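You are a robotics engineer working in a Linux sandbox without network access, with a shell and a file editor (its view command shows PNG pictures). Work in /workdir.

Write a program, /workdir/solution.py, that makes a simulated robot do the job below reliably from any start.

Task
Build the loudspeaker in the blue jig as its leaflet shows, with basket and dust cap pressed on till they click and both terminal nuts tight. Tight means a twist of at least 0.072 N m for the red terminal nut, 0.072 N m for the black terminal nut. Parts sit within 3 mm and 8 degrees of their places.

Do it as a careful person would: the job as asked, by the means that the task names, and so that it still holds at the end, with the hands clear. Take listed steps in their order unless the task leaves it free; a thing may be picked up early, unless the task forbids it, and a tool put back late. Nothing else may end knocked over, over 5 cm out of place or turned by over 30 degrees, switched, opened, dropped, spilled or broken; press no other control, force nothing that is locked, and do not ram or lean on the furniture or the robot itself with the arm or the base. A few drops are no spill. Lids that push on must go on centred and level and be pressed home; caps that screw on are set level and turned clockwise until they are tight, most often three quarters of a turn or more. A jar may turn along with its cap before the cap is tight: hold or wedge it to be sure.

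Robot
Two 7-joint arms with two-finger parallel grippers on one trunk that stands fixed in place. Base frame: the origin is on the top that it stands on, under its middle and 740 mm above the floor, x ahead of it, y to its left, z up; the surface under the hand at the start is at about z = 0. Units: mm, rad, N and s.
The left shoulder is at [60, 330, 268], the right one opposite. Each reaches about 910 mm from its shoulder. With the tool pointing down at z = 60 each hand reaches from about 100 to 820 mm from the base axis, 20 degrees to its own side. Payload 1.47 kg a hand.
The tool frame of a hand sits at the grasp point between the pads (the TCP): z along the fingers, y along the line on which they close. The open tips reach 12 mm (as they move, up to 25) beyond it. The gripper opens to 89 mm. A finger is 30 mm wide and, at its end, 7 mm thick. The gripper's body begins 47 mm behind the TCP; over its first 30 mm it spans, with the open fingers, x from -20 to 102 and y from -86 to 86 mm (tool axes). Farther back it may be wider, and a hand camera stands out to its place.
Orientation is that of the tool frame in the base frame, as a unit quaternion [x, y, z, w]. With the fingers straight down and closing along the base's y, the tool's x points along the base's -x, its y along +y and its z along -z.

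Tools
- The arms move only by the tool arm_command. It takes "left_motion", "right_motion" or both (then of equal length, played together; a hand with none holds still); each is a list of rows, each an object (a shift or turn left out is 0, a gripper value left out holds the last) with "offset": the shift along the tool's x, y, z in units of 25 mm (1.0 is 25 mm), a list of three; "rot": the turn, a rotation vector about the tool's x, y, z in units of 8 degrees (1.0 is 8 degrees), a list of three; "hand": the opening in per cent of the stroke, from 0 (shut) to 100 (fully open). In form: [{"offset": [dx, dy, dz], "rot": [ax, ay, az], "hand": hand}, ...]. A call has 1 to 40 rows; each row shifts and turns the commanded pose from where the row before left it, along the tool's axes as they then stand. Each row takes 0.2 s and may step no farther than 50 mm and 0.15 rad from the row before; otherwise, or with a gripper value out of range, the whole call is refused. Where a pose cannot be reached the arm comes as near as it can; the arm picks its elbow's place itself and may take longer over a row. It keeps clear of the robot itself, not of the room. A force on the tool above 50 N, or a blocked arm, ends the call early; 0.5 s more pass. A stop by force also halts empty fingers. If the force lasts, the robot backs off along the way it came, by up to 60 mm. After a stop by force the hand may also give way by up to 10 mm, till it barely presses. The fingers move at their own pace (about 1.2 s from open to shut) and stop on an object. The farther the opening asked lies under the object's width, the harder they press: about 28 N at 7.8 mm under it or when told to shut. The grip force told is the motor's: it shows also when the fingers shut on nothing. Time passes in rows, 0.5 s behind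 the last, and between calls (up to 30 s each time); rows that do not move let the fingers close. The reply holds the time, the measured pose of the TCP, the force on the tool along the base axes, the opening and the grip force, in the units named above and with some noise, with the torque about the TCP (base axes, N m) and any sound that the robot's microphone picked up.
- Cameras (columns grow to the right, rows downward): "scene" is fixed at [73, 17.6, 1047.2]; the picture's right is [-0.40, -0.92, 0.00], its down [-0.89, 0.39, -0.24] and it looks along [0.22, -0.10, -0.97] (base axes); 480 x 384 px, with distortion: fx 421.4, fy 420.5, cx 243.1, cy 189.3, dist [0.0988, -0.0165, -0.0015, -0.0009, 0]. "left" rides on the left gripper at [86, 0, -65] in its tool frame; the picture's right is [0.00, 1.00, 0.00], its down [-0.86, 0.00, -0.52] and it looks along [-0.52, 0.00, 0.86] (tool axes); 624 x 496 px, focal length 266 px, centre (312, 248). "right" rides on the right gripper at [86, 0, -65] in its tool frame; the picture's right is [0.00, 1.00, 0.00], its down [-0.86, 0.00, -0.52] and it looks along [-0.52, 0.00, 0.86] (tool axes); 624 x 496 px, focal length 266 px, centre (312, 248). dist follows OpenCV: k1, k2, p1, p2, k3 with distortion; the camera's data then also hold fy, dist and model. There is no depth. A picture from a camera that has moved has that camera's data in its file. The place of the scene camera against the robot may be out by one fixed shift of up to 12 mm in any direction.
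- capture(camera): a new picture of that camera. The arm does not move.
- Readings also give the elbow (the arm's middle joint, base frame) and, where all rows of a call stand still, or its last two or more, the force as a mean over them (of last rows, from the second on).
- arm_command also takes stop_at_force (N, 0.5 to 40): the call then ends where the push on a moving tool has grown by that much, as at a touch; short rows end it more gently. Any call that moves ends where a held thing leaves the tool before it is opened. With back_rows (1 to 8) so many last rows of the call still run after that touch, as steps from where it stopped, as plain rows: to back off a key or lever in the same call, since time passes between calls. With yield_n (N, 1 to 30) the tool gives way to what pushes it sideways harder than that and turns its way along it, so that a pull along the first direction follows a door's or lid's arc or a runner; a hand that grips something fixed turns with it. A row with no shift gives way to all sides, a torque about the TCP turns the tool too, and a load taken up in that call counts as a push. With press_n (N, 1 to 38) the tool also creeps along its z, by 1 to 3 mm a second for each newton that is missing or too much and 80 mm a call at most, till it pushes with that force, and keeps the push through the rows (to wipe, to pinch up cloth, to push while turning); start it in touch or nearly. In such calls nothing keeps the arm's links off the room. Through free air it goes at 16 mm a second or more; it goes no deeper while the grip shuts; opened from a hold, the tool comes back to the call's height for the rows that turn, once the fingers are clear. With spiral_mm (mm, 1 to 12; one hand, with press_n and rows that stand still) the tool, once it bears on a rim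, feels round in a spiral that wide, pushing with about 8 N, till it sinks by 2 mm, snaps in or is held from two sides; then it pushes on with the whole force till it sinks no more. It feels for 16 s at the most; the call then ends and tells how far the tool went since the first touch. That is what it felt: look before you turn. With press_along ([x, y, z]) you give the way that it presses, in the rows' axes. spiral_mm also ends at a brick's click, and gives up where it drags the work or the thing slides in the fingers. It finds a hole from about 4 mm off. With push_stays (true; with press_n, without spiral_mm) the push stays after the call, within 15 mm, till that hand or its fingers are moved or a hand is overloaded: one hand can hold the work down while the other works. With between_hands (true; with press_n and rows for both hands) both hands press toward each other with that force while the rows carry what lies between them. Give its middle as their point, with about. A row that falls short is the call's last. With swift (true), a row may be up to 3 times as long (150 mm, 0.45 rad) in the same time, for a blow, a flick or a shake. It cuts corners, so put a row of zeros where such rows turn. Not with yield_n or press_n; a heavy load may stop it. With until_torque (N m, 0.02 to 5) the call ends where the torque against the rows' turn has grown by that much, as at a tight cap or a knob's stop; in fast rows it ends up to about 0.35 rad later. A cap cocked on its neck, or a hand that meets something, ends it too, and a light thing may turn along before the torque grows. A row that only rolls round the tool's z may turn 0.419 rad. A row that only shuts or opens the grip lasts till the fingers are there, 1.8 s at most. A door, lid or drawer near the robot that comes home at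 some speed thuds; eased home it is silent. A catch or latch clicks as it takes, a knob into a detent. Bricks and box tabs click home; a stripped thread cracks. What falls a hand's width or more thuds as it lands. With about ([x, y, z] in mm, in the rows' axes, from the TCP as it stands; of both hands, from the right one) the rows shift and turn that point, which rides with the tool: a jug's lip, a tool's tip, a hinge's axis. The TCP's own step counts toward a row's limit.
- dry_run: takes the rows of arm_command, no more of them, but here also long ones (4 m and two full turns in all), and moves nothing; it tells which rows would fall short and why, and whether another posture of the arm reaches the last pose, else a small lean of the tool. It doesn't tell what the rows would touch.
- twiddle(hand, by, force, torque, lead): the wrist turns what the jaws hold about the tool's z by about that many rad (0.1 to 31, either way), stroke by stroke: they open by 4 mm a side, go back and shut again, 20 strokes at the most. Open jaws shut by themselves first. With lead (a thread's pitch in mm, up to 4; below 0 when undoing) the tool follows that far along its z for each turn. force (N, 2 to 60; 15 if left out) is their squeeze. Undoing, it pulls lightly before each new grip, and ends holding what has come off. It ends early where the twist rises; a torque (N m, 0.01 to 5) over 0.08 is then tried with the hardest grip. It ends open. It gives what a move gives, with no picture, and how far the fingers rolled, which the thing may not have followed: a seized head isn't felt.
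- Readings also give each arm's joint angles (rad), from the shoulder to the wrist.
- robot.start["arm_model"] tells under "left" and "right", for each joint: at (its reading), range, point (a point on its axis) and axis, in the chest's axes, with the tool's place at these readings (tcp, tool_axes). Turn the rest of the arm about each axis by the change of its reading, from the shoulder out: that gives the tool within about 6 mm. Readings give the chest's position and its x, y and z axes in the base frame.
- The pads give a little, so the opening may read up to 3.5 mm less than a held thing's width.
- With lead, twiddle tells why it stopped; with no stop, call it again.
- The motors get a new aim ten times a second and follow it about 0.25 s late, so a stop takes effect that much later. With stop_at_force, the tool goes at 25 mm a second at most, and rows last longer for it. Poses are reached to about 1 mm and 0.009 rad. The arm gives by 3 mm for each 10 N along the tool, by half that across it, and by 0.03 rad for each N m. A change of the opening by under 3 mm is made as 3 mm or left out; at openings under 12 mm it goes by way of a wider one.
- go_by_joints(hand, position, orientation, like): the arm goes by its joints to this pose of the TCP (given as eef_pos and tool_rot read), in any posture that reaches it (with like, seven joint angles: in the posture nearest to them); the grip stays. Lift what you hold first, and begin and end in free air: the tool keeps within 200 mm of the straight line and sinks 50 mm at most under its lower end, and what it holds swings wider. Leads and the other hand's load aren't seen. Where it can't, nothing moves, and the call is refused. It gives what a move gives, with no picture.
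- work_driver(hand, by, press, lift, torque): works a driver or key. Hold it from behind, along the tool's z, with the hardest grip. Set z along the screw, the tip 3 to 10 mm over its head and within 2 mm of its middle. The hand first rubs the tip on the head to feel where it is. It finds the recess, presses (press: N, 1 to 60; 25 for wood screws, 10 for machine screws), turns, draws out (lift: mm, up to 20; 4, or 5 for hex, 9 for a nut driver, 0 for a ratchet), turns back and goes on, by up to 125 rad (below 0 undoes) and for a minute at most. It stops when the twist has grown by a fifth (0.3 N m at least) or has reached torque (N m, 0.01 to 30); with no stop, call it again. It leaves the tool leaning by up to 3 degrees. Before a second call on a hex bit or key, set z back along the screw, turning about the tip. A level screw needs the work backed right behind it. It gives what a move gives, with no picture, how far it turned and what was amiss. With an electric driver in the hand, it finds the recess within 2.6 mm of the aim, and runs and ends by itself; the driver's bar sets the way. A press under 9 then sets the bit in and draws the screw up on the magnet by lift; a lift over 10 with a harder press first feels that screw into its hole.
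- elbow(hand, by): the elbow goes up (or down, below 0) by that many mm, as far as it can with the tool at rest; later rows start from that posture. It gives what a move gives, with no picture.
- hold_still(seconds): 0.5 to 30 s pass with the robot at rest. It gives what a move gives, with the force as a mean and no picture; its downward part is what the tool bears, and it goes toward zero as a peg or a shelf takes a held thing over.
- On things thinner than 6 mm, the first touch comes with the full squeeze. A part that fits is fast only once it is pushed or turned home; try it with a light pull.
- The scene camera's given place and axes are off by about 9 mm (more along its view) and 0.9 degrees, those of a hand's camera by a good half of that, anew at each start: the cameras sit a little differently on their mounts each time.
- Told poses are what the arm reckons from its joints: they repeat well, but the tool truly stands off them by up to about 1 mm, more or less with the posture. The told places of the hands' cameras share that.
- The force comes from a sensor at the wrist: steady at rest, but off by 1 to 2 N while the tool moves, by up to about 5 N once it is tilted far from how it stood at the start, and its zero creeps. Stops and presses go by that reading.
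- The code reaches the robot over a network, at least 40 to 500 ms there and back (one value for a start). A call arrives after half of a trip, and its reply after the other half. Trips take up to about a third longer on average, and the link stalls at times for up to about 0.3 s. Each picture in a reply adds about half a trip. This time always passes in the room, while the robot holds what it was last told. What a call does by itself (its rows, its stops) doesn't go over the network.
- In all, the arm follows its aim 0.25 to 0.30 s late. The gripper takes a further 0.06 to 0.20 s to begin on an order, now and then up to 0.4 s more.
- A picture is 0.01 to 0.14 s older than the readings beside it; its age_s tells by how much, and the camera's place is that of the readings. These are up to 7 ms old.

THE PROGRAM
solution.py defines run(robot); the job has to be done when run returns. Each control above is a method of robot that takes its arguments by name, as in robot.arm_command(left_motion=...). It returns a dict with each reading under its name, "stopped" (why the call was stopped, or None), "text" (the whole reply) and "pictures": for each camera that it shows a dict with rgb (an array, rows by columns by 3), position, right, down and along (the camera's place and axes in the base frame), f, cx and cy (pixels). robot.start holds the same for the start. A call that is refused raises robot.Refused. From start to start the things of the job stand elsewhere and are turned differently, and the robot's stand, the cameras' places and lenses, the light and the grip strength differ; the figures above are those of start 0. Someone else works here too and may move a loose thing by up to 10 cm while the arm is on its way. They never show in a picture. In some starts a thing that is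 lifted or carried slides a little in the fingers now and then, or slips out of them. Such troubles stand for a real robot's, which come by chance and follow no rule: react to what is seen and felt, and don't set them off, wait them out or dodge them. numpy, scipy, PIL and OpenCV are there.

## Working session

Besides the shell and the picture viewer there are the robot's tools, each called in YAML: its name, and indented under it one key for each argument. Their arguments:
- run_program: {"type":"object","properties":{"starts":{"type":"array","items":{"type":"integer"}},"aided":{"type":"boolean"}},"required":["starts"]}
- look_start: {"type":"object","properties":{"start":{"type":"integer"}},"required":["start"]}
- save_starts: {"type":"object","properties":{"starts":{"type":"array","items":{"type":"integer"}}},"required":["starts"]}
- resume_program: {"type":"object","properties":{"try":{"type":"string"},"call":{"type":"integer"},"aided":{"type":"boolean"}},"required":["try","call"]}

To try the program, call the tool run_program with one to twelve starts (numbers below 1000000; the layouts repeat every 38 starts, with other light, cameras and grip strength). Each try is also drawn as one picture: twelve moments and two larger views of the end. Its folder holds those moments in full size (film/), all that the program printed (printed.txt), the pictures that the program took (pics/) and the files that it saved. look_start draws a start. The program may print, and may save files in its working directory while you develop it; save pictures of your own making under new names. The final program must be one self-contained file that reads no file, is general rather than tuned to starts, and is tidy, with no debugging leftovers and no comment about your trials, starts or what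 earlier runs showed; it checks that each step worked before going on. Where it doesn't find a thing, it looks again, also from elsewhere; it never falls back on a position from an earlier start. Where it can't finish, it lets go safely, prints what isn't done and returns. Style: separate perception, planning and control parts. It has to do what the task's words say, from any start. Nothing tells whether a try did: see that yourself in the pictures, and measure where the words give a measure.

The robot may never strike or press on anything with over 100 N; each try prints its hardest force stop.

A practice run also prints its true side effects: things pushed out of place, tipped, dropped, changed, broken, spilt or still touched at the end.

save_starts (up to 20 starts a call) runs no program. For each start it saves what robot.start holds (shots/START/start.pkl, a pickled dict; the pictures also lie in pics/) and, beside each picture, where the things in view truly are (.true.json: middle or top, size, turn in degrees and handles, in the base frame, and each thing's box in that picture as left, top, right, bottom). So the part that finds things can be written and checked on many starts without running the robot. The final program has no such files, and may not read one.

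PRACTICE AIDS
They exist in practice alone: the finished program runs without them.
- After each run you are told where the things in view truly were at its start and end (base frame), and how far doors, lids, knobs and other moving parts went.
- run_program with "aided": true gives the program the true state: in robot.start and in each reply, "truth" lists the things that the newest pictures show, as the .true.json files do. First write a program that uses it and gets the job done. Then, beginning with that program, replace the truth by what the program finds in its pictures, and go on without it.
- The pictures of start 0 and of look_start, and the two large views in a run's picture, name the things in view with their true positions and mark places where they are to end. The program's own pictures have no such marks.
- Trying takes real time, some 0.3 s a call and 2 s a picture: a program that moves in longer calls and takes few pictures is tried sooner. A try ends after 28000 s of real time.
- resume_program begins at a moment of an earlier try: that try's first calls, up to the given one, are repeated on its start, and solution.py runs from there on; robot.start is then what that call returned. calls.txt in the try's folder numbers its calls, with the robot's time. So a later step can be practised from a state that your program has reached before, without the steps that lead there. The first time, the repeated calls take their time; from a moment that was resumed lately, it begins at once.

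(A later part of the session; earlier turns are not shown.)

```bash
cd /workdir; ./pr 063_start258 150 | awk '/--- black nut/{p=1} p' | head -90
```

```text
--- black nut 1090.8 571
locate black nut [0 0.3 0] [231.3 -284.9 0.2] 0.94
down black nut lean 8 20.5 20.4 False [-0.3 0.3 -0.1 -0.2 0.1 0.2]
grip [0.1 0.2 0] 0.8
load 20.4 [0 0.1 0] 0.1
aside [322 -266 28.] 0 [0.3 0.3 0.1 0.1 -0.1 -0.1]
either way [0 0.06 0.98] [180 1.19 0.98]
locate black nut [0.2 0 0.1] [318.2 -259.5 0.1] 0.98
down black nut lean 0 20.5 20.4 True [-0.1 0.1 0.4 0.3 0 0.1]
grip [-0.4 0.1 0] 0.68
load 20.4 [-0.6 0.2 0] 0.4
stud [-0.4 0 -5.8] [0 -0.2 -0.4] -0.1 False
on [-0.3 0 -4.9] [0.5 0.5 -2.1]
basket [-0.5 -0.4 28.4 -0.1 0.2 -0.3] 0.78
built black nut [0 0.1 1.1 -0.8 -0.2 0] 0.91 True
stroke 265 [-0.7 0.4 1.5 -0.2 -0.3 94.7] [-1.4 -0.4 3.6] 0.02 False 
stroke 265 [-0.3 0.3 1.5 0 -0.2 94.7] [-0.3 0.2 0.5] 0.01 False 
stroke 265 [-0.5 0 0.6 -0.1 -0.1 94.9] [0 0.8 0.3] 0.02 False 
stroke 265 [-0.4 0 0.3 -0.1 -0.2 94.9] [0.1 0.4 0.4] 0.0 False 
stroke 265 [-0.2 0.1 0.2 -0.2 0 94.9] [0.1 0.5 0.6] 0.01 False 
stroke 265 [-0.7 0.1 -0.5 -0.1 -0.1 94.8] [-1.8 -0.2 2.9] 0.02 False 
stroke 265 [0 -0.2 -0.6 0 -0.2 95] [-0.3 0.8 0.1] 0.0 False 
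stroke 265 [-0.1 -0.4 -0.9 0 -0.2 94.7] [0.1 0.4 0.3] 0.02 False 
built basket [2.1 -0.7 1.7 0.6 -3.1 -1.8] 0.75 False
built basket [2.2 -0.9 1.5 0.5 -3.5 -1.7] 0.76 False
built basket [2.2 -1 1.4 0.6 -3.6 -1.7] 0.75 True
Trouble: the fingers missed the black nut.
--- black nut 1368.1 703
basket [1.2 0.1 28.4 0.2 -1.3 -1.2] 0.66
built black nut [3.7 -4.1 -0.3 0.1 -1.9 0] 0.54 False
built black nut [-1 -1.3 -4.3 0.3 -1.3 0] 0.72 False
built black nut [-1.3 -1.7 2.3 -0.7 -1.2 0] 0.47 False
basket [1.2 0 28.9 0.3 -1.4 -1.2] 0.68
built black nut [-0.8 -0.9 -2.9 -0.3 -1.9 0] 0.81 False
built black nut [-1.3 0.9 -1.5 -0.5 0.4 0] 0.53 True
built black nut [-0.9 2.5 -0.5 -1 -0.1 0] 0.5 False
basket [1.3 0.1 28.8 0.2 -1.7 -1] 0.71
built black nut [-0.9 -0.7 -2.9 -0.7 -2.2 0] 0.81 False
built black nut [-0.9 -0.7 -5 -0.9 -2.3 0] 0.82 False
built black nut [-1.4 -0.4 0.1 0.1 1.5 0] 0.44 True
Trouble: the black nut does not sit right.
found black nut [41 -12 67.] 101 0.67
--- black nut 1425.8 739
either way [112.77 53.03 0.54] [68.08 51.96 0.54]
locate black nut [8.6 -5.1 -6.4 47.9 4.2 159.2] [49.4 -17.5 60.6] 0.54
Trouble: the black nut is not where it was.
--- black nut 1487.4 762
found black nut [290 421 -1.] 40 0.58
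either way [40.17 -4.08 0.12] [83.32 -1.33 0.12] [137.15 -4.29 0.11] [94.68 6.26 0.09] [96.52 4.99 0.08] [105.9 2.62 0.1] [84.77 -3.77 0.09] [86.19 -3
locate black nut [-6.1 2 10.7 79 94.5 15.7] [284 422.5 9.8] 0.11
Trouble: the black nut is not where it was.
Trouble: the camera could not be brought to look.
built basket [1.9 -0.6 1.3 0.7 -2.9 -1.7] 0.74 True
--- black nut 1607.4 822
Moving the cone out of the way.
locate cone [1.2 -0.1 -0.8 0.2 -0.9 0] [478.7 -419.5 -0.1] 0.85
down cone lean 8 22 21.6 False [-0.9 -0.2 -0.4 0 0 -0.1]
grip [-0.1 0.1 0] 0.83
Trouble: there is no way to put the cone down.
Trouble: there is no way to put the cone down.
Trouble: there is no way to put the cone down.
Trouble: there is no way to put the cone down.
Trouble: there is no way to put the cone down.
Trouble: there is no way to put the cone down.
Trouble: there is no way to put the cone down.
Trouble: there is no way to put the cone down.
Trouble: there is no way to put the cone down.
Trouble: there is no way to put the cone down.
Trouble: there is no way to put the cone down.
Trouble: stopped in row 3 (right hand): the arm was blocked (forearm on something outside).
Trouble: stopped in row 3 (right hand): the arm was blocked (forearm on something outside).
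Trouble: stopped in row 3 (right hand): the arm was blocked (forearm on something outside).
Trouble: stopped in row 3 (right hand): the arm was blocked (forearm on something outside).
Trouble: stopped in row 3 (right hand): the arm was blocked (forearm on something outside).
Trouble: stopped in row 3 (right hand): the arm was blocked (forearm on something outside).
Trouble: stopped in row 3 (right hand): the arm was blocked (forearm on something outside).
Trouble: stopped in row 3 (right hand): the arm was blocked (forearm on something outside).
Trouble: stopped in row 3 (right hand): the arm was blocked (forearm on something outside).
Giving up: too many tries failed.
Trouble: stopped in row 3 (right hand): the arm was blocked (forearm on something outside).
Trouble: stopped in row 3 (right hand): the arm was blocked (forearm on something outside).
Trouble: stopped in row 3 (right hand): the arm was blocked (forearm on something outside).
Trouble: stopped in row 3 (right hand): the arm was blocked (forearm on something outside).
Trouble: stopped in row 3 (right hand): the arm was blocked (forearm on something outside).
Trouble: stopped in row 3 (right hand): the arm was blocked (forearm on something outside).
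Trouble: stopped in row 3 (right hand): the arm was blocked (forearm on something outside).
Trouble: stopped in row 3 (right hand): the arm was blocked (forearm on something outside).
Trouble: stopped in row 3 (right hand): the arm was blocked (forearm on something outside).
Trouble: stopped in row 3 (right hand): the arm was blocked (forearm on something outside).
Trouble: stopped in row 3 (right hand): the arm was blocked (forearm on something outside).
```

```bash
cd /workdir; cat src/j_handling.py
```

```text
# ======================================================================================
# Control: handling loose parts
# ======================================================================================


class Handler(Observer):
    """Picks parts up and sets them down.

    `overreach` is how much farther the fingertips reach than modelled, and `failed` are the grasps that went wrong.
    """

    def __init__(self, robot):
        super().__init__(robot)
        self.overreach, self.failed = 0.0, []

    def feel_table(self):
        """Touches the table, to learn how far the fingertips reach as the camera reckons it."""
        arm, spots = self.arm, free_spots(self.scene, MAGNET, self.scene.jig.place)
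        ways = (way for spot in spots for way in reaches_down(self.planner, spot, range(0, 360, 30), 20, arm.posture))
        arm.set_opening(20)
        way = self.head_for(ways, 'touch the table')
        arm.glide(shift(z=7) @ way.pose, stop_at_force=TOUCH)
        if not arm.line(shift(z=-7) @ way.pose, 1.0, stop_at_force=4):
            raise Trouble('the table was not felt')
        self.overreach = arm.pose[2, 3] - way.pose[2, 3]
        arm.glide(way.hover)

    def search(self, shape):
        """Gives a loose part, after looking again from elsewhere while one like it is missing."""
        scene = self.scene
        for look_again in (self.look_all_over, self.look_under_cone, self.look_round_jig, self.look_all_over):
            if shape in scene.missing():
                look_again(shape)
        known = [thing for thing in scene.loose if thing.shape is shape]
        if not known:
            raise Trouble(f'the {shape} was not found', tries=5)
        return max(known, key=lambda thing: thing.place[2] > 20)

    def look_all_over(self, shape):
        area = self.scene.area(self.scene.jig.place, 1000)
        self.survey(area, 8)
        self.take_stock(area, shape)

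    def look_under_cone(self, shape):
        for cone in [thing for thing in self.scene.loose if thing.shape is CONE]:
            area = self.scene.area(cone.middle, 120)
            self.clear_away([cone], [Thing(CONE, cone.pose)])
            self.survey(area, 3)
            self.take_stock(area, shape)

    def look_round_jig(self, shape):
        jig = self.scene.jig
        self.look_from(low_viewpoints(self.planner, self.camera, jig, self.arm.hand))
        self.take_stock(self.scene.area(jig.place, 160), shape)

    def clear_away(self, things, waiting):
        """Moves some things away from others, which wait for their turn."""
        for thing in things:
            print(f'Moving the {thing.shape} out of the way.')
            self.take(thing, waiting=waiting)
            self.set_aside([other.middle for other in waiting])

    def open_ways(self, ways):
        """Yields the ways that are unlike those that have failed, and that the arm has a route to."""
        cut_off = []
        for way in ways:
            if (all(length(step_between(way.pose, pose)) > 22 for pose in self.failed)
                    and all(length((way.posture - posture) * JOINT_COSTS) > 0.7 for posture in cut_off)):
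                if self.planner.route(self.arm.posture, way.posture, Hand(way.opening, self.scene.load)):
                    yield way
                else:
                    cut_off.append(way.posture)

    def head_for(self, ways, purpose):
        """Goes to the start of the first of some ways that the arm gets to. Gives that way."""
        for way in itertools.islice(self.open_ways(ways), 6):
            try:
                self.arm.travel(way.hover, way.posture)
                return way
            except NoWay:
                self.failed.append(way.pose)
        self.failed = []
        raise Trouble(f'there is no way to {purpose}')

    def free(self, thing, waiting):
        """Makes a thing fit to be taken, by moving its neighbours or by drawing it into the open. Gives the thing."""
        planner, scene, start = self.planner, self.scene, self.arm.posture
        for attempt in range(6):
            movable = [other for other in scene.loose if other.shape in GRIPS and other not in (thing, *waiting)]
            in_the_way = [other for other in scene.overhanging(thing, thing.highest) if other in movable]
            if not in_the_way:
                grasp = next(self.open_ways(grasps(planner, thing, start)), None)
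                will_do = grasp and (grasp.easy or attempt > 3)
                drag = None if will_do else next(self.open_ways(drags(planner, thing, start)), None)
                if drag:
                    thing = self.drag(thing, drag)
                    continue
                if grasp:
                    return thing
                in_the_way = (blockers(planner, self.open_ways(grasps(planner, thing, start, movable)), movable)
                              or blockers(planner, drags(planner, thing, start, movable), movable))
            if not in_the_way:
                break
            self.clear_away(in_the_way, [*waiting, thing])
        self.failed = []
        scene.loose.sort(key=lambda other: other is thing)
        views = self.look_at(thing)
        self.locate(thing, views + self.look_at(thing, [view.eye for view in views]))
        raise Trouble(f'there is no way to take the {thing.shape}')

    def approach(self, thing, way):
        """Goes to the start of a way to a thing and measures the thing. Gives the pose that the way now leads to."""
        arm, hold = self.arm, inverse(way.pose) @ thing.pose
        arm.spread(way.opening)
        views = self.look_at(thing, [carry(way.hover, self.camera.mount[:3, 3])])
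        self.failed.append(way.pose)
        arm.travel(way.hover, way.posture)
        self.failed.pop()
        self.locate(thing, views + [self.look()])
        return thing.pose @ inverse(hold) @ shift(z=-self.overreach)

    def drag(self, thing, way):
        """Draws a thing over the table with the fingertips. Gives it as it is found afterwards."""
        arm, pull = self.arm, shift(*(way.path[-1] - way.hover)[:3, 3])
        pose = self.approach(thing, way)
        if length(step_between(way.pose, pose)[3:]) > 4:
            return thing
        print(f'Drawing the {thing.shape} into the open.')
        self.failed.append(way.pose)
        self.lose(thing)
        arm.glide(shift(z=6) @ pose, stop_at_force=TOUCH)
        if arm.line(shift(z=-3) @ pose, 0.5, stop_at_force=3):
            arm.line(shift(z=-1) @ arm.aim)
        print('  drag', pull[:2, 3].round(), pose[:3, 1:3].T.round(1).tolist(), step_between(pose, arm.pose).round(1), arm.reading('contact_force'))  # DEV
        arm.line(pull @ arm.aim, 4, stop_at_force=12)
        print('  drag', step_between(pose, arm.pose).round(1), arm.reading('contact_force'), arm.reply['stopped'])  # DEV
        arm.line(shift(z=5) @ arm.aim)
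        arm.glide(shift(*(way.hover - way.pose)[:3, 3]) @ arm.aim, 15)
        self.find_lost()
        self.search(thing.shape)
        alike = [other for other in self.scene.loose if other.shape is thing.shape]
        return min(alike, key=lambda other: apart(other.pose, pull @ thing.pose))

    def choose_grasp(self, thing, suits):
        """The best grasp of a thing, if possible one that suits; and whether it does."""
        options = self.open_ways(grasps(self.planner, thing, self.arm.posture))
        best = next(options)
        for grasp in itertools.takewhile(lambda grasp: suits and not grasp.lean, itertools.chain([best], options)):
            if grasp.square and suits(Load(thing.shape, inverse(grasp.pose) @ thing.pose, grasp.width)):
                return grasp, True
        return best, False

    def take(self, thing, suits=None, waiting=()):
        """Picks up a loose thing, if it can in a way that suits. Tells whether it does."""
        arm, scene = self.arm, self.scene
        for _ in range(3):
            thing = self.free(thing, waiting)
            grasp, suited = self.choose_grasp(thing, suits)
            pose = self.approach(thing, grasp)
            if length(step_between(grasp.pose, pose)[3:]) < 4:
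                break
        else:
            raise Trouble(f'it is not clear how the {thing.shape} lies')
        self.failed.append(pose)
        self.lose(thing)
        suited = self.reach_in(pose) and suited
        if thing.shape is TOP_PLATE:
            self.check_face(thing)
        arm.set_opening(0)
        scene.load = Load(thing.shape, inverse(arm.pose) @ thing.pose, grasp.width)
        scene.load.pose[1, 3] = carry(inverse(pose), thing.place)[1]
        print('  down', thing.shape, 'lean', grasp.lean, grasp.width, arm.opening, suited, step_between(pose, arm.pose).round(1))  # DEV
        self.feel_load()
        self.measure_grip()
        self.failed.pop()
        if thing.shape in REVERSIBLE and abs(pitch_for(scene.load.pose) - np.mean(PITCHES)) > 90:
            scene.load.pose = scene.load.turned_over().pose
        arm.glide(hover_over(shift(*(grasp.hover - grasp.pose)[:3, 3]) @ pose, arm.hand, UP, 0), 15)
        self.feel_load()
        return suited

    def reach_in(self, pose):
        """Brings the fingers round a thing. Tells if they got all the way; a thing that lies askew stops them early."""
        arm = self.arm
        try:
            arm.glide(pose, stop_at_force=TOUCH)
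            return True
        except Trouble:
            if length((arm.pose - pose)[:3, 3]) > 3.5:
                raise
            arm.line(arm.aim @ shift(z=-1))
            return False

    def check_face(self, thing):
        """Makes sure from close by which way up a thing lies."""
        if is_other_way_up(thing, self.arm.look()):
            self.scene.loose.append(thing.turned_over())
            self.lost = None
            raise Trouble(f'the {thing.shape} lies the other way up')

    def holds(self):
        return self.scene.load and abs(self.arm.opening + 1 - self.scene.load.width) < 4.5

    def feel_load(self):
        if not self.holds():
            raise Trouble(f'the fingers do not hold the {self.scene.load.shape}')

    def measure_grip(self):
        """Measures how the closing fingers have moved the part, while it still lies where it did."""
        load, view = self.scene.load, self.arm.look()
        held = Thing(load.shape, view.tool @ load.pose)
        fitted, support = refine(held, [view], self.scene.around(held), 4, 0.05)
        print('  grip', step_between(load.pose, inverse(view.tool) @ fitted.pose).round(1), round(support, 2))  # DEV
        NOTE('grip', held, [view], self.scene.around(held))  # DEV
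        if support > 0.7 and (load.shape is GASKET or length(fitted.skin() - held.skin()).max() > 1.4):
            load.pose = inverse(view.tool) @ fitted.pose

    def load_has_slid(self, limit=1.1):
        """Checks how the held part sits in the fingers."""
        load, view = self.scene.load, self.arm.look()
        self.feel_load()
        fitted, slide = sliding(Thing(load.shape, view.tool @ load.pose), view)
        print('  load', self.arm.opening, step_between(load.pose, inverse(view.tool) @ fitted.pose).round(1), round(slide, 1))  # DEV
        NOTE('load', Thing(load.shape, view.tool @ load.pose), [view])  # DEV
        if slide > limit:
            load.pose = inverse(view.tool) @ fitted.pose
        return slide > limit

    def release(self, way):
        """Lets go of the load and lifts the hand."""
        self.arm.set_opening(way.opening)
        self.views, self.lost, self.scene.load = [], None, None
        self.arm.rise(way.hover[2, 3] - self.arm.aim[2, 3])

    def set_aside(self, shunned=()):
        """Sets the held part down where it is easy to take, away from some places."""
        arm, scene, load = self.arm, self.scene, self.scene.load
        spots = list(itertools.islice(free_spots(scene, load.shape, arm.pose[:3, 3], shunned), 10))
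        way = self.head_for(settings_down(self.planner, load, spots, arm.posture), f'put the {load.shape} down')
        doubt = 5.0 if self.load_has_slid() else 1.5
        thing = Thing(load.shape, way.pose @ load.pose)
        if not arm.line(shift(z=doubt + 3.5) @ way.pose, stop_at_force=TOUCH):
            arm.line(shift(z=-doubt) @ way.pose, 1.0, stop_at_force=3)
        print('  aside', way.pose[:3, 3].round(), round(tilt_of(thing.pose)), step_between(way.pose, arm.pose).round(1))  # DEV
        self.feel_load()
        self.release(way)
        if tilt_of(thing.pose) > 1:
            self.lose(thing)
            self.find_lost()
        else:
            scene.loose.insert(0, Thing(load.shape, levelled(thing, 0)))
```

```bash
cd /workdir; ./lg 063_start258 822 872 230 | cut -c1-230 | head -70
```

```text
#   built basket [ 1.9 -0.6  1.3  0.7 -2.9 -1.7] 0.74 True
#   --- black nut 1607.4 822
823 ac {(1,{'hand': 100.0})} -> 1609.3 [288.0,-145.6,149.3] [0.0,0.3,0.1] [-0.04,0.01,0.02] 88.4 0.1 ['stops so far: 1']
824 gj {,'position': [248.73,-344.98,299.82]} -> 1613.3 [248.3,-345.2,300.1] [0.1,0.7,-0.5] [-0.1,0.04,0.03] 88.4 0.1 ['stops so far: 1']
827 gj {,'position': [248.31,-345.17,300.43]} -> 1616.3 [248.6,-344.9,300.1] [0.0,0.3,-0.2] [-0.04,0.02,0.02] 88.4 0.0 ['stops so far: 1']
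828 gj {,'position': [248.41,-345.12,300.37]} -> 1617.9 [248.6,-344.9,300.0] [0.4,0.3,-0.3] [-0.04,0.07,0.03] 88.4 0.0 ['stops so far: 1']
829 gj {,'position': [248.49,-345.06,300.31]} -> 1619.4 [248.7,-345.0,299.9] [0.0,0.3,-0.3] [-0.03,0.01,0.02] 88.4 0.0 ['stops so far: 1']
830 gj {,'position': [248.56,-344.98,300.26]} -> 1621.0 [248.7,-345.0,300.0] [0.1,0.3,-0.2] [-0.03,0.05,0.03] 88.4 0.0 ['stops so far: 1']
831 gj {,'position': [248.62,-344.89,300.2]} -> 1622.5 [248.7,-344.9,299.9] [0.2,0.4,0.0] [-0.05,0.05,0.01] 88.4 0.1 ['stops so far: 1']
832 gj {,'position': [248.69,-344.78,300.15]} -> 1624.0 [248.7,-344.9,299.8] [0.2,0.2,-0.2] [-0.03,0.03,0.02] 88.4 0.1 ['stops so far: 1']
833 gj {,'position': [248.77,-344.65,300.09]} -> 1625.6 [248.8,-344.9,300.5] [-0.1,0.2,-0.2] [-0.02,0.0,0.01] 88.4 0.0 ['stops so far: 1']
836 gj {,'position': [311.78,-155.94,267.74]} -> 1628.8 [311.5,-155.3,267.7] [0.1,0.1,-0.2] [-0.01,0.01,0.02] 88.4 0.1 ['stops so far: 1']
837 gj {,'position': [164.87,73.32,190.28]} -> 1630.5 [164.7,73.7,190.4] [0.2,0.2,-0.4] [-0.01,0.05,0.02] 88.4 0.1 ['stops so far: 1']
840 gj {,'position': [405.98,-70.46,244.46]} -> 1633.8 [406.6,-71.0,244.3] [0.1,0.5,-0.1] [-0.07,0.03,0.01] 88.4 0.0 ['stops so far: 1']
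841 gj {,'position': [499.79,-345.01,300.12]} -> 1636.5 [499.5,-343.8,300.5] [0.0,0.2,-0.4] [-0.03,0.03,0.02] 88.4 0.0 ['stops so far: 1']
844 gj {,'position': [452.72,-156.26,315.09]} -> 1640.8 [452.5,-156.5,315.4] [0.0,0.3,-0.4] [-0.04,0.01,0.02] 88.4 0.0 ['stops so far: 1']
845 gj {,'position': [333.41,-8.74,314.62]} -> 1642.7 [333.3,-8.6,314.4] [0.0,0.1,0.2] [-0.01,0.0,0.01] 88.4 0.1 ['stops so far: 1']
846 gj {,'position': [164.98,73.52,299.79]} -> 1644.7 [164.8,73.2,299.7] [0.2,0.3,-0.1] [-0.04,0.05,0.01] 88.4 0.0 ['stops so far: 1']
849 gj {,'position': [144.51,19.73,295.26]} -> 1649.7 [144.0,19.8,294.8] [0.3,0.1,0.0] [-0.01,0.06,0.02] 88.4 0.0 ['stops so far: 1']
850 gj {,'position': [161.54,-27.01,225.12]} -> 1652.8 [162.0,-26.7,224.8] [0.0,0.2,-0.1] [-0.04,0.01,0.01] 88.4 0.0 ['stops so far: 1']
851 gj {,'position': [122.91,21.71,244.57]} -> 1654.6 [122.8,22.0,244.0] [0.1,0.0,-0.3] [0.0,0.03,0.02] 88.4 0.1 ['stops so far: 1']
852 gj {,'position': [81.07,73.16,190.12]} -> 1656.3 [81.0,73.4,189.8] [0.3,0.0,-0.3] [0.0,0.06,0.02] 88.4 0.0 ['stops so far: 1']
855 gj {,'position': [123.14,21.34,244.04]} -> 1660.1 [123.3,21.3,244.3] [0.0,0.3,0.0] [-0.04,0.03,0.02] 88.4 0.0 ['stops so far: 1']
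856 gj {,'position': [161.21,-27.18,226.05]} -> 1661.8 [161.2,-28.0,226.0] [-0.1,0.2,-0.2] [-0.03,0.01,0.02] 88.4 0.1 ['stops so far: 1']
857 gj {,'position': [255.02,83.9,303.51]} -> 1664.7 [255.4,84.1,303.2] [-0.1,0.2,-0.2] [-0.02,-0.01,0.02] 88.4 0.0 ['stops so far: 1']
858 gj {,'position': [416.1,156.96,190.3]} -> 1667.6 [416.3,156.8,190.3] [-0.1,0.2,-0.1] [-0.04,0.01,0.02] 88.4 0.0 ['stops so far: 1']
861 gj {,'position': [499.7,157.21,190.16]} -> 1671.5 [500.3,157.2,190.3] [0.0,0.2,-0.1] [-0.02,0.02,0.02] 88.4 0.0 ['stops so far: 1']
# Moving the cone out of the way.
864 ac {(1,{'hand': 39.37})} -> 1704.8 [499.9,157.4,190.2] [0.0,0.2,0.1] [-0.02,0.02,0.02] 34.3 0.0 ['stops so far: 1']
865 gj {,'position': [454.1,31.81,224.58]} -> 1707.2 [454.2,31.4,224.5] [0.0,0.2,-0.1] [-0.04,0.01,0.01] 34.3 0.0 ['stops so far: 1']
866 gj {,'position': [502.47,-92.17,278.2]} -> 1709.2 [502.7,-92.8,278.5] [0.0,0.3,-0.2] [-0.05,0.02,0.02] 34.3 0.0 ['stops so far: 1']
867 gj {,'position': [520.91,-229.16,251.11]} -> 1711.1 [520.7,-229.2,251.1] [0.1,0.5,-0.1] [-0.07,0.03,0.01] 34.3 0.0 ['stops so far: 1']
868 gj {,'position': [469.85,-412.48,116.76]} -> 1713.2 [469.9,-412.8,116.2] [0.0,0.4,-0.1] [-0.06,0.01,0.02] 34.3 0.1 ['stops so far: 1']
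871 gj {,'position': [465.5,-360.32,249.39]} -> 1717.3 [465.3,-361.0,249.3] [-0.2,0.3,-0.3] [-0.04,0.0,0.01] 34.3 0.1 ['stops so far: 1']
872 gj {,'position': [439.35,-370.57,285.35]} -> 1719.4 [439.6,-370.6,285.4] [0.2,0.2,0.0] [-0.03,0.04,0.01] 34.9 0.1 ['stops so far: 1']
```

```bash
cd /workdir; cat src/f_planning.py
```

```text
# ======================================================================================
# Planning: postures and routes that keep clear
# ======================================================================================

SAFE_HEIGHT = 88.0
JOINT_COSTS = np.array([1, 2, 1, 1, 1, 1, 0.25])


class Chain:
    """The kinematics of one arm. A posture is a row of seven joint angles."""

    # Balls that cover the right arm, with all joints at zero: link, x, y, z from the shoulder, radius.
    BALLS = np.array([(0, 0, 0, 0, 55), (1, 0, 75, 0, 58), (1, 0, 80, 55, 52), (1, 25, 86, 115, 47),
                      (1, -25, 86, 115, 47), (1, 0, 5, 160, 55), (2, 10, 0, 230, 52), (2, 52, 15, 293, 60),
                      (3, 52, -68, 293, 62), (3, 25, -85, 345, 48), (3, -5, -75, 400, 50), (3, -25, -10, 440, 55),
                      (4, -25, 0, 510, 48), (4, -25, -50, 570, 48), (4, -25, -50, 635, 52), (5, -25, 0, 635, 52),
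                      (5, -101, 0, 640, 54), (5, -101, 0, 700, 44)], float)
    # Balls for the room that the robot keeps between its foot (link -1) or shoulder and its wrist or hand.
    GUARDS = np.array([(-1, 17, 0, -203, 65), (-1, -26, 0, -203, 64), (0, 2, 5, -129, 63), (0, 13, -3, -75, 51),
                       (0, 10, -14, 4, 55), (1, -3, 49, 9, 67), (1, -2, 75, 30, 63), (1, 1, 64, 116, 54),
                       (4, -19, -3, 509, 60), (4, -25, -34, 570, 41), (4, -24, -47, 634, 52), (5, -28, 1, 651, 54),
                       (5, -101, 0, 640, 54), (6, -99, -7, 748, 45), (6, -102, -9, 790, 49), (6, -102, 19, 786, 40),
                       (6, -193, 0, 800, 24), (6, -68, 1, 781, 33)], float)

    def __init__(self, start, side):
        model, chest = start['arm_model'][side], np.array(start['chest position'])
        self.axes, self.points = unit(np.array(model['axis'])), model['point'] + chest
        self.read_at = np.array(model['at'])
        self.low, self.high = np.array(model['range']).T + [[0.03], [-0.03]]
        self.twists = np.zeros((7, 4, 4))
        self.twists[:, :3, :3] = np.cross(np.eye(3), self.axes[:, None])
        self.twists[:, :3, 3] = np.cross(self.points, self.axes)
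        self.tool = shift(*model['tcp'] + chest)
        self.tool[:3, :3] = Rotation.from_matrix(np.transpose(model['tool_axes'])).as_matrix()
        self.shoulder = self.points[0]
        self.from_zero = np.linalg.inv(self.links(np.zeros((1, 7)))[0]) @ shift(*self.shoulder)

    def links(self, postures):
        """For each posture, how each link has moved from where the arm's model was read."""
        angles = (postures - self.read_at)[..., None, None]
        links = np.eye(4) + np.sin(angles) * self.twists + (1 - np.cos(angles)) * (self.twists @ self.twists)
        for joint in range(1, 7):
            links[:, joint] = links[:, joint - 1] @ links[:, joint]
        return links

    def tools(self, postures):
        return self.links(postures)[:, 6] @ self.tool

    def balls(self, postures, table):
        """For each posture, where the balls of a table are. Those of link 7 are given in the tool frame."""
        links, foot = self.links(postures), np.tile(shift(*self.shoulder), (len(postures), 1, 1, 1))
        links = np.hstack([links @ self.from_zero, links[:, 6:] @ self.tool, foot])[:, table[:, 0].astype(int)]
        return np.einsum('nbij,bj->nbi', links[..., :3, :3], table[:, 1:4]) + links[..., :3, 3]

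    def self_clearance(self, postures, fingers=()):
        """For each posture, how much nearer to itself the arm would go, with some balls for its fingers."""
        table = np.vstack([self.GUARDS, *fingers])
        balls, radii, outer = self.balls(postures, table), table[:, 4], table[:, 0] > 1
        gaps = length(balls[:, outer, None] - balls[:, None, ~outer]) - radii[~outer]
        return (gaps.min(2) - radii[outer]).min(1)

    def cramped(self, postures):
        """For each posture, whether a joint is near the end of its range."""
        return np.minimum(postures - self.low, self.high - postures).min(1) < 0.13

    def postures(self, poses, swivel=0.0):
        """The posture for each pose of the tool, with the elbow leaning left by an angle; and which are reached."""
        x, y = (poses[:, :2, 3] - 250 * poses[:, :2, 2] - self.shoulder[:2]).T
        postures = np.tile([0.0, 0.0, 0.0, 2.0, 0.0, 1.0, 0.0], (len(poses), 1))
        postures[:, 0] = np.arctan2(y, x) * self.axes[0, 2]
        rolled = np.swapaxes(self.tools(postures), 1, 2)[:, :3, :3] @ poses[:, :3, :3]
        postures[:, 6] = np.arctan2(rolled[:, 1, 0], rolled[:, 0, 0]) * self.axes[0, 2]
        return self.follow(postures, poses, [0] * 8 + [swivel] * 18, 0.3)

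    def follow(self, postures, poses, swivels=(None,) * 18, stride=0.12):
        """Leads postures to poses of the tool, stride by stride. Gives the postures and which poses are reached.

        Where no swivel is asked of the elbow, the joints turn as little as they can, as they do on a straight move.
        """
        for swivel in swivels:
            links = self.links(postures)
            tools, turns = links[:, 6] @ self.tool, links[..., :3, :3]
            axes, points = (np.einsum('njab,jb->nja', turns, vectors) for vectors in (self.axes, self.points))
            errors = np.c_[(poses - tools)[:, :3, 3] / 300,
                           Rotation.from_matrix(poses[:, :3, :3] @ np.swapaxes(tools[:, :3, :3], 1, 2)).as_rotvec()]
            slopes = np.dstack([np.cross(axes, tools[:, None, :3, 3] - points - links[..., :3, 3]) / 300, axes])
            if swivel is not None:
                errors = np.c_[errors, -np.sin(np.radians(swivel)) - axes[:, 3, 2]]
                slopes = np.dstack([slopes, np.cross(axes, axes[:, 3:4])[..., 2] * (np.arange(7) < 3)])
            steps = np.linalg.solve(slopes @ np.swapaxes(slopes, 1, 2) + 1e-3 * np.eye(7), slopes @ errors[..., None])
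            postures = postures + steps[..., 0] / np.maximum(np.abs(steps).max(1) / stride, 1)
        postures = np.radians(wrap(np.degrees(postures)))
        return postures, (np.abs(errors) < 3e-3).all(1) & ((postures > self.low) & (postures < self.high)).all(1)


def reaches_back(posture):
    """Whether the arm is slewed so far round that it has to pass over its own shoulder to get there."""
    return abs(posture[0]) > 1.9


class Hand:
    """The room that the hand takes up at some opening, with what it holds (a thing in the tool frame)."""

    def __init__(self, opening, load=None):
        self.opening, self.boxes = opening, finger_boxes(opening) + HAND_BODY
        self.bulk = np.vstack([box.skin(100.0) for box in self.boxes[4:]])
        self.skin = np.vstack([box.skin(16.0) for box in self.boxes])
        self.guards = [(7, 0, side * (opening / 2 + out), tip_reach(opening) - back, radius)
                       for out, back, radius in ((0, 14, 25), (14, 47, 18), (38, 71, 21)) for side in (1, -1)]
        if load:
            self.boxes.append(Box('', *load.shape.bounds, load.pose))
            self.skin = np.vstack([self.skin, load.skin()[::9]])

    def lowest(self, pose):
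        return carry(pose, self.skin)[:, 2].min()

    def cuts(self, pose, thing):
        """Whether the hand, at a pose, takes up some of the room of a thing."""
        skin = carry(inverse(pose), thing.skin())
        return min(box.distance(skin).min() for box in self.boxes) < -1


class Planner:
    """Tells how clear of the scene the arm is, and finds its routes."""

    SWIVELS = (0, 15, 30, 45, 60, -20)
    LINK_MARGIN = 10.0
    TRAVEL_MARGIN = 18.0
    SHORT_SWING, LONG_SWING = 0.5, 0.9
    DRAWN_IN = (-0.4, 0, 2.75, 0, 0.9), (-1.1, 0, 2.6, 0, 1.65), (-0.9, 0, 1.6, 0, 2.4), (-0.3, 0, 0.6, 0, 0.6)

    def __init__(self, chain, scene):
        self.chain, self.scene = chain, scene

    def furniture_clearance(self, postures):
        """For each posture, the distance of the arm's links to the room."""
        balls, radii = self.chain.balls(postures, Chain.BALLS), Chain.BALLS[:, 4]
        return np.min([(block.distance(balls) - radii).min(1) for block in self.scene.furniture()], 0)

    def link_clearance(self, postures, margin=LINK_MARGIN):
        """For each posture, by how much the arm's links keep their distance from the room and from each other."""
        return np.minimum(self.furniture_clearance(postures) - margin, self.chain.self_clearance(postures))

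    def postures(self, paths, tight=False):
        """For each short path of the tool: its postures, with the elbow as upright as is safe; and if it has any.

        In a tight place the links give up most of their margin.
        """
        paths = np.asarray(paths)
        chosen, gaps = np.zeros(paths.shape[:2] + (7,)), np.zeros(len(paths))
        for swivel in self.SWIVELS:
            open_ = np.flatnonzero(gaps < 20)
            if len(open_):
                stages = [self.chain.postures(paths[open_, 0], swivel)]
                for poses in np.swapaxes(paths[open_, 1:], 0, 1):
                    stages.append(self.chain.follow(stages[-1][0], poses))
                gap = np.min([self.link_clearance(postures, 1.0 if tight else self.LINK_MARGIN) * reached
                              for postures, reached in stages], 0)
                better = gap > 1.1 * gaps[open_]
                chosen[open_[better]] = np.stack([postures for postures, _ in stages], 1)[better]
                gaps[open_[better]] = gap[better]
        return chosen, gaps > 0

    def room_clearance(self, postures, hand):
        """For each posture, the hand's distance to the room and to the robot itself."""
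        tools = self.chain.tools(postures)
        skin, bulk = (points @ np.swapaxes(tools[:, :3, :3], 1, 2) + tools[:, None, :3, 3]
                      for points in (hand.skin, hand.bulk))
        gaps = [bulk[..., 2], *(block.distance(skin) for block in [*self.scene.furniture(), RIGHT_FOOT, RIGHT_COLUMN])]
        return np.min([self.chain.self_clearance(postures, hand.guards), *(gap.min(1) for gap in gaps)], 0)

    def thing_clearance(self, tools, hand, ignored=()):
        """The least distance of the hand, in any of some poses, to the things on the table.

        The hand's body gives the work in the jig a wider berth.
        """
        least = 100.0
        for thing in self.scene.things():
            berth = 0 if thing in self.scene.loose else 6
            for tool in tools if thing not in ignored else ():
                back, size = inverse(tool), np.hypot(thing.shape.radius, thing.shape.height / 2)
                middle = carry(back, thing.middle)
                if length(middle) < size + 200:
                    boxes = [box for box in hand.boxes if box.distance(middle) - size < min(least, 25)]
                    skin = carry(back @ thing.pose, thing.shape.skin) if boxes else None
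                    least = min([least] + [box.distance(skin).min() - berth * (box in HAND_BODY) for box in boxes])
        return least

    def clearance(self, postures, hand, ignored=()):
        return min(self.room_clearance(postures, hand).min(),
                   self.thing_clearance(self.chain.tools(postures), hand, ignored))

    def route(self, start, goal, hand, barred=None):
        """The postures to pass on a clear way from one posture to another, not starting with a barred one; or None."""
        stops = [start, goal]
        for detours in self.detours(start, goal):
            stops += [stop for stop in detours if self.clearance(stop[None], hand) > 0]
            route = self.route_among(np.array(stops), hand, barred)
            if route:
                return route
        return None

    def detours(self, start, goal):
        """Yields lists of postures to go by: none, some above either end, and some in which the arm can turn round."""
        yield []
        ends = self.chain.tools(np.array([start, goal]))
        inward = (self.chain.shoulder + [290, 70, 0] - ends[:, :3, 3]) * [1, 1, 0]
        postures, found = self.postures([[shift(*share * way + rise * UP) @ end] for end, way in zip(ends, inward)
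                                         for share, rise in grid((0, 0.3, 1), (35, 90, 170))])
        yield postures[found, 0]
        yield [np.r_[slew, bends, roll] for bends in (start[1:6], goal[1:6], *self.DRAWN_IN)
               for slew, roll in grid((start[0], goal[0], 0), (start[6], goal[6]))]

    def route_among(self, stops, hand, barred):
        """The shortest clear route from the first of some postures to the second, by way of any others; or None."""
        margins = np.full(len(stops), self.TRAVEL_MARGIN)
        margins[:2] = np.minimum(margins[:2], [self.clearance(stops[[end]], hand) - 1.5 for end in (0, 1)])
        slack = min(self.link_clearance(stops[:2]).min() - 3, -2)
        places = self.chain.tools(stops)[:, :3, 3]
        costs = length(places[:, None] - places) + 60 * length(stops[:, None] - stops) + 80
        if barred is not None:
            costs[0] *= [length(self.swings(stops[0], stop)[0] - barred) > 0.05 for stop in stops]
        passed = set()
        while True:
            before, path = dijkstra(costs, indices=0, return_predecessors=True)[1], [1]
            if before[1] < 0:
                return None
            while path[0] != 0:
                path.insert(0, before[path[0]])
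            legs = list(zip(path, path[1:]))
            for a, b in [leg for leg in legs if leg not in passed]:
                swept = np.linspace(stops[a], stops[b], int(costs[a, b] / 14))
                if self.link_clearance(swept).min() < slack or self.clearance(swept, hand) < margins[[a, b]].min():
                    costs[a, b] = 0
                    break
                passed.add((a, b))
            else:
                return [posture for a, b in legs for posture in self.swings(stops[a], stops[b])]

    def sidestep(self, posture, hand):
        """A short straight shift that gives the arm the most room."""
        shifts = np.array([shift(*step) for step in grid((0, 25, -25), (0, 25, -25), (0, 25))])
        ends, reached = self.chain.follow(np.tile(posture, (len(shifts), 1)), shifts @ self.chain.tools(posture[None]))
        gaps = np.minimum(self.link_clearance(ends), [3 * self.clearance(end[None], hand) for end in ends])
        return shifts[np.where(reached, gaps, -np.inf).argmax()]

    def swings(self, start, end):
        """The postures that cut a leg into swings. The elbow runs ahead in each, so they are short near the room."""
        swept = np.linspace(start, end, 5)[1:-1]
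        ahead = swept + 25 * (self.chain.follow(swept + (end - swept) / 50, self.chain.tools(swept))[0] - swept)
        if self.furniture_clearance(ahead).min() < self.LINK_MARGIN:
            count = np.abs(end - start).max() / self.SHORT_SWING
        else:
            count = np.abs(end - start)[:6].max() / self.LONG_SWING
        return np.linspace(start, end, int(count) + 2)[1:]


def survey_poses(planner, camera, area, views, count, start):
    """Poses from which the camera adds most to what some views show of an area, in a handy order."""
    scene, (low, high) = planner.scene, area
    spots = grid(spaced(low[0], high[0], 25), spaced(low[1], high[1], 25), [5])
    places = grid(spaced(max(low[0] - 90, 40), high[0] + 60, 90), spaced(low[1] - 60, high[1] - 40, 90), [190, 300])
    poses = np.array([tool_pose(place, yaw) for place in places for yaw in range(15, 360, 60)])
    postures, found = planner.postures(poses[:, None])
    found[found] = planner.room_clearance(postures[found, 0], Hand(FULL_OPENING)) > 25
    poses, postures = poses[found], postures[found, 0]
    if not found.any():
        return

    def rays_from(sight):
        """The lines of sight to the spots, and how well each spot is seen."""
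        nearness = np.clip(2.6 - length(spots - sight.eye) / 240, 0, 1)
        return unit(spots - sight.eye), scene.in_sight(sight, spots) * nearness

    rays, quality = map(np.array, zip(*[rays_from(Sight(pose, camera, FULL_OPENING)) for pose in poses]))
    wanted, sights, chosen = np.ones(len(spots)), list(views), []
    for _ in range(count):
        for known_rays, known in map(rays_from, sights):
            wanted *= 1 - 0.7 * known
            quality *= 1 - known * np.clip(0.95 - length(rays - known_rays) / 0.5, 0, 1)
        chosen.append((quality @ wanted).argmax())
        sights = [Sight(poses[chosen[-1]], camera, FULL_OPENING)]
    while chosen:
        nearest = chosen.pop(length((postures[chosen] - start) * JOINT_COSTS).argmin())
        start = postures[nearest]
        yield poses[nearest]


def aimed_at(camera, point, yaw, pitch, distance):
    """The pose of the tool at which the camera has a point before it, at some distance."""
    pose = tool_pose((0, 0, 0), yaw, pitch)
    return shift(*point - carry(pose @ camera.mount, distance * unit(np.array([0, -0.1, 1])))) @ pose


def low_viewpoints(planner, camera, thing, hand):
    """Poses all round a thing from which the camera sees under what stands on it."""
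    poses = np.array([aimed_at(camera, thing.place, yaw, 25, 280) for yaw in range(0, 360, 45)])
    postures, found = planner.postures(poses[:, None])
    return [pose for pose, posture in zip(poses[found], postures[found]) if planner.clearance(posture, hand) > 15]


def viewpoints(planner, camera, thing, hand, eyes, start):
    """Yields poses for a close look at a thing, from another side than some eyes have."""
    sides = grid(range(0, 360, 30), (0, -20, 20), (175, 215, 290))
    poses = np.array([aimed_at(camera, thing.middle, *side) for side in sides])
    postures, found = planner.postures(poses[:, None])
    lines = (poses @ camera.mount)[:, :3, 3] - thing.middle
    costs = length(lines) / 60 + length((postures[:, 0] - start) * JOINT_COSTS) + 4 * length(poses[:, :2, 2])
    costs += 3 * planner.chain.cramped(postures[:, 0])
    for eye in eyes:
        costs += 12 * np.maximum(0.7 - length(unit(lines) - unit(eye - thing.middle)), 0)
    points, others = thing.skin()[::len(thing.shape.skin) // 16], planner.scene.around(thing)
    for index in [index for index in np.argsort(costs) if found[index]]:
        sight = Sight(poses[index], camera, hand.opening)
        if (hand.lowest(poses[index]) > SAFE_HEIGHT - 10 and planner.scene.in_sight(sight, points).mean() > 0.7
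                and (thing not in planner.scene.loose or unhidden(sight, points, others).mean() > 0.6)
                and planner.clearance(postures[index], hand) > 12):
            yield poses[index]
```

```bash
cd /workdir; ./lg 063_start258 873 925 230 | cut -c1-210 | sed "s/\['stops so far: 1'\]//" | head -64
```

```text
873 gj {,'position': [457.77,-359.04,189.47]} -> 1721.0 [457.5,-359.2,189.0] [-0.1,0.2,-0.5] [-0.01,0.02,0.02] 34.3 0.1 
874 gj {,'position': [461.43,-374.38,117.62]} -> 1722.5 [461.2,-374.3,117.9] [-0.2,0.5,-0.1] [-0.07,-0.01,0.01] 34.3 0.0 
875 gj {,'position': [477.85,-417.66,115.35]} -> 1724.2 [478.2,-417.9,115.4] [-0.1,0.1,-0.3] [-0.02,0.01,0.03] 34.3 0.0 
#   locate cone [ 478.7 -419.5   -0.1] 0.85
878 ac {(2,{[-0.0,0.0,1.064],'rot': [-0.057,0.012,0.008]}),'stop_at_force': 5.0} -> 1729.0 [476.4,-425.4,62.2] [-0.1,0.5,-0.1] [-0.07,0.02,0.02] 34.3 0.1 
879 ac {(1,{'hand': 0.0})} -> 1730.6 [476.4,-425.3,62.3] [-0.1,0.4,0.0] [-0.05,0.03,0.02] 21.6 27.7 
#   down cone lean 8 22 21.6 False [-0.9 -0.2 -0.4  0.   0.  -0.1]
#   grip [-0.1  0.1  0.   0.  -0.   0. ] 0.83
882 ac {(6,{[-0.032,0.008,-0.588],})} -> 1734.2 [477.9,-417.2,150.3] [-0.2,0.2,-0.1] [-0.03,-0.01,0.01] 21.6 28.2 
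# Trouble: there is no way to put the cone down.
883 ac {(3,{[0.068,-0.008,0.472],})} -> 1765.6 [477.6,-417.4,115.0] [-0.1,0.1,0.0] [-0.02,0.0,0.01] 21.6 27.4 
884 ac {(3,{[-0.064,0.004,-0.472],})} -> 1767.1 [478.2,-417.4,150.8] [0.1,0.4,0.1] [-0.06,0.03,0.01] 21.6 27.9 
# Trouble: there is no way to put the cone down.
885 ac {(3,{[0.064,-0.004,0.472],})} -> 1798.5 [477.5,-417.5,115.1] [-0.4,0.0,-0.2] [-0.01,-0.02,0.02] 21.6 27.6 
886 ac {(3,{[-0.064,0.004,-0.472],})} -> 1800.0 [477.4,-417.1,151.0] [-0.2,0.1,-0.4] [-0.02,-0.01,0.01] 21.6 28.2 
# Trouble: there is no way to put the cone down.
887 ac {(3,{[0.064,-0.004,0.472],})} -> 1831.4 [477.3,-417.5,114.1] [-0.4,0.3,-0.2] [-0.03,-0.02,0.02] 21.6 27.9 
888 ac {(3,{[-0.064,0.004,-0.472],})} -> 1832.8 [477.0,-417.6,150.9] [-0.1,0.3,-0.4] [-0.05,0.01,0.02] 21.6 27.7 
# Trouble: there is no way to put the cone down.
889 ac {(3,{[0.064,-0.004,0.472],})} -> 1864.5 [477.6,-417.5,114.6] [-0.1,0.4,-0.6] [-0.06,0.0,0.04] 21.6 28.0 
890 ac {(3,{[-0.064,0.004,-0.472],})} -> 1865.9 [477.5,-417.4,150.8] [0.0,0.2,-0.5] [-0.05,0.02,0.03] 21.6 28.6 
# Trouble: there is no way to put the cone down.
891 ac {(3,{[0.064,-0.004,0.472],})} -> 1897.4 [477.7,-416.8,114.9] [-0.1,0.5,-0.1] [-0.07,0.0,0.03] 21.6 28.3 
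892 ac {(3,{[-0.064,0.004,-0.472],})} -> 1898.8 [477.6,-417.4,150.8] [-0.1,0.5,-0.4] [-0.07,0.01,0.03] 21.6 27.7 
# Trouble: there is no way to put the cone down.
893 ac {(3,{[0.064,-0.004,0.472],})} -> 1930.3 [477.5,-417.4,115.4] [-0.4,0.3,-0.1] [-0.04,-0.02,0.03] 21.6 28.1 
894 ac {(3,{[-0.064,0.004,-0.472],})} -> 1931.7 [477.0,-417.3,151.0] [0.1,0.3,-0.5] [-0.06,0.03,0.02] 21.6 27.9 
# Trouble: there is no way to put the cone down.
895 ac {(3,{[0.064,-0.004,0.472],})} -> 1963.1 [478.3,-417.4,114.5] [-0.3,0.4,-0.2] [-0.06,-0.02,0.04] 21.6 27.9 
896 ac {(3,{[-0.064,0.004,-0.472],})} -> 1964.6 [477.2,-416.9,150.9] [0.0,0.0,-0.5] [-0.01,0.02,0.04] 21.6 27.7 
# Trouble: there is no way to put the cone down.
897 ac {(3,{[0.064,-0.004,0.472],})} -> 1996.1 [477.4,-416.7,114.6] [-0.1,0.3,-0.4] [-0.04,-0.01,0.04] 21.6 28.1 
898 ac {(3,{[-0.064,0.004,-0.472],})} -> 1997.6 [477.3,-417.6,150.5] [-0.1,0.0,-0.5] [0.0,0.0,0.03] 21.6 27.8 
# Trouble: there is no way to put the cone down.
899 ac {(3,{[0.064,-0.004,0.472],})} -> 2029.0 [477.3,-417.2,114.7] [0.0,0.1,-0.3] [-0.01,0.01,0.03] 21.6 27.9 
900 ac {(3,{[-0.064,0.004,-0.472],})} -> 2030.5 [477.8,-417.2,150.5] [0.0,0.2,-0.8] [-0.03,-0.01,0.02] 21.6 27.4 
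# Trouble: there is no way to put the cone down.
901 ac {(3,{[0.064,-0.004,0.472],})} -> 2061.9 [477.2,-417.3,114.5] [-0.1,-0.3,-0.3] [0.04,-0.01,0.04] 21.6 27.8 
902 ac {(3,{[-0.064,0.004,-0.472],})} -> 2063.3 [477.6,-417.7,150.5] [-0.2,-0.1,-0.6] [0.01,-0.02,0.04] 21.6 28.0 
# Trouble: there is no way to put the cone down.
903 ac {(3,{[0.064,-0.004,0.472],})} -> 2094.8 [477.3,-418.0,115.0] [-0.2,-0.4,-0.8] [0.03,0.0,0.03] 21.6 27.9 
904 ac {(3,{[-0.064,0.004,-0.472],})} -> 2097.0 [477.0,-417.0,127.1] [-0.3,0.0,-0.6] [-0.01,-0.03,0.03] 21.6 27.7 ['the right forearm leant on something,up to 37 N','stops so far: 2','stopped in row 3: the arm 
# Trouble: stopped in row 3: the arm was blocked (forearm on something outside).
905 ac {(1,{[0.056,0.016,0.48],})} -> 2098.1 [477.3,-416.8,114.5] [-0.4,0.7,-1.0] [-0.07,-0.03,0.04] 21.6 27.7 ['stops so far: 2']
906 ac {(3,{[-0.072,0.004,-0.472],})} -> 2099.4 [476.3,-417.8,130.1] [-0.3,0.0,-0.5] [-0.01,-0.02,0.03] 21.6 27.8 ['the right forearm leant on something,up to 40 N','stops so far: 3','stopped in row 3: the arm 
# Trouble: stopped in row 3: the arm was blocked (forearm on something outside).
907 ac {(2,{[0.056,0.024,0.296],})} -> 2100.7 [477.8,-417.6,114.3] [-0.1,0.2,-0.5] [-0.03,0.01,0.04] 21.6 27.8 ['the right forearm leant on something,up to 16 N','stops so far: 3']
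908 ac {(3,{[-0.072,0.004,-0.468],})} -> 2102.1 [478.1,-416.4,132.8] [-0.3,-0.1,-0.6] [0.0,-0.03,0.03] 21.6 27.5 ['the right forearm leant on something,up to 29 N','stops so far: 4','stopped in row 3: the arm w
# Trouble: stopped in row 3: the arm was blocked (forearm on something outside).
909 ac {(2,{[0.036,-0.016,0.352],})} -> 2103.3 [477.2,-417.3,115.0] [-0.2,0.2,-0.3] [-0.04,-0.02,0.04] 21.6 28.3 ['the right forearm leant on something,up to 17 N','stops so far: 4']
910 ac {(3,{[-0.076,0.004,-0.468],})} -> 2104.7 [477.2,-417.3,133.2] [-0.2,0.2,-0.6] [-0.03,-0.02,0.03] 21.6 27.4 ['the right forearm leant on something,up to 29 N','stops so far: 5','stopped in row 3: the arm 
# Trouble: stopped in row 3: the arm was blocked (forearm on something outside).
911 ac {(2,{[0.06,0.004,0.36],})} -> 2106.0 [477.3,-417.6,114.9] [-0.1,0.1,-0.6] [-0.03,-0.01,0.04] 21.6 27.9 ['the right forearm leant on something,up to 12 N','stops so far: 5']
912 ac {(3,{[-0.08,0.004,-0.468],})} -> 2107.3 [476.9,-417.5,129.5] [-0.4,0.3,-0.4] [-0.06,-0.04,0.05] 21.6 27.8 ['the right forearm leant on something,up to 35 N','stops so far: 6','stopped in row 3: the arm w
# Trouble: stopped in row 3: the arm was blocked (forearm on something outside).
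913 ac {(1,{[0.104,0.02,0.568],})} -> 2108.3 [477.7,-418.2,115.3] [-0.3,0.2,-0.3] [-0.02,-0.04,0.04] 21.6 27.3 ['the right forearm leant on something,up to 7 N','stops so far: 6']
914 ac {(3,{[-0.08,0.004,-0.468],})} -> 2109.7 [475.8,-418.0,131.7] [-0.3,0.3,-0.4] [-0.05,-0.04,0.04] 21.6 27.8 ['the right forearm leant on something,up to 101 N','hardest press of base,trunk or arm so far: 8
# Trouble: stopped in row 3: the arm was blocked (forearm on something outside).
915 ac {(2,{[0.076,0.032,0.324],})} -> 2111.0 [477.1,-417.6,114.8] [-0.2,0.3,-0.3] [-0.04,-0.02,0.03] 21.6 27.5 ['the right forearm leant on something,up to 27 N','hardest press of base,trunk or arm so far: 88 
916 ac {(3,{[-0.092,0.004,-0.472],})} -> 2112.3 [476.7,-417.3,130.6] [-0.4,0.2,-0.6] [-0.03,-0.04,0.05] 21.6 27.6 ['the right forearm leant on something,up to 36 N','hardest press of base,trunk or arm so far: 8
# Trouble: stopped in row 3: the arm was blocked (forearm on something outside).
917 ac {(2,{[0.056,0.016,0.308],})} -> 2113.6 [477.1,-417.6,114.8] [-0.3,-0.1,-0.5] [0.01,-0.03,0.05] 21.6 27.7 ['hardest press of base,trunk or arm so far: 88 N','stops so far: 8']
918 ac {(3,{[-0.092,0.004,-0.472],})} -> 2115.1 [477.6,-415.8,134.6] [-0.4,0.3,-0.6] [-0.04,-0.03,0.05] 21.6 28.4 ['the right forearm leant on something,up to 37 N','hardest press of base,trunk or arm so far: 8
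# Trouble: stopped in row 3: the arm was blocked (forearm on something outside).
```

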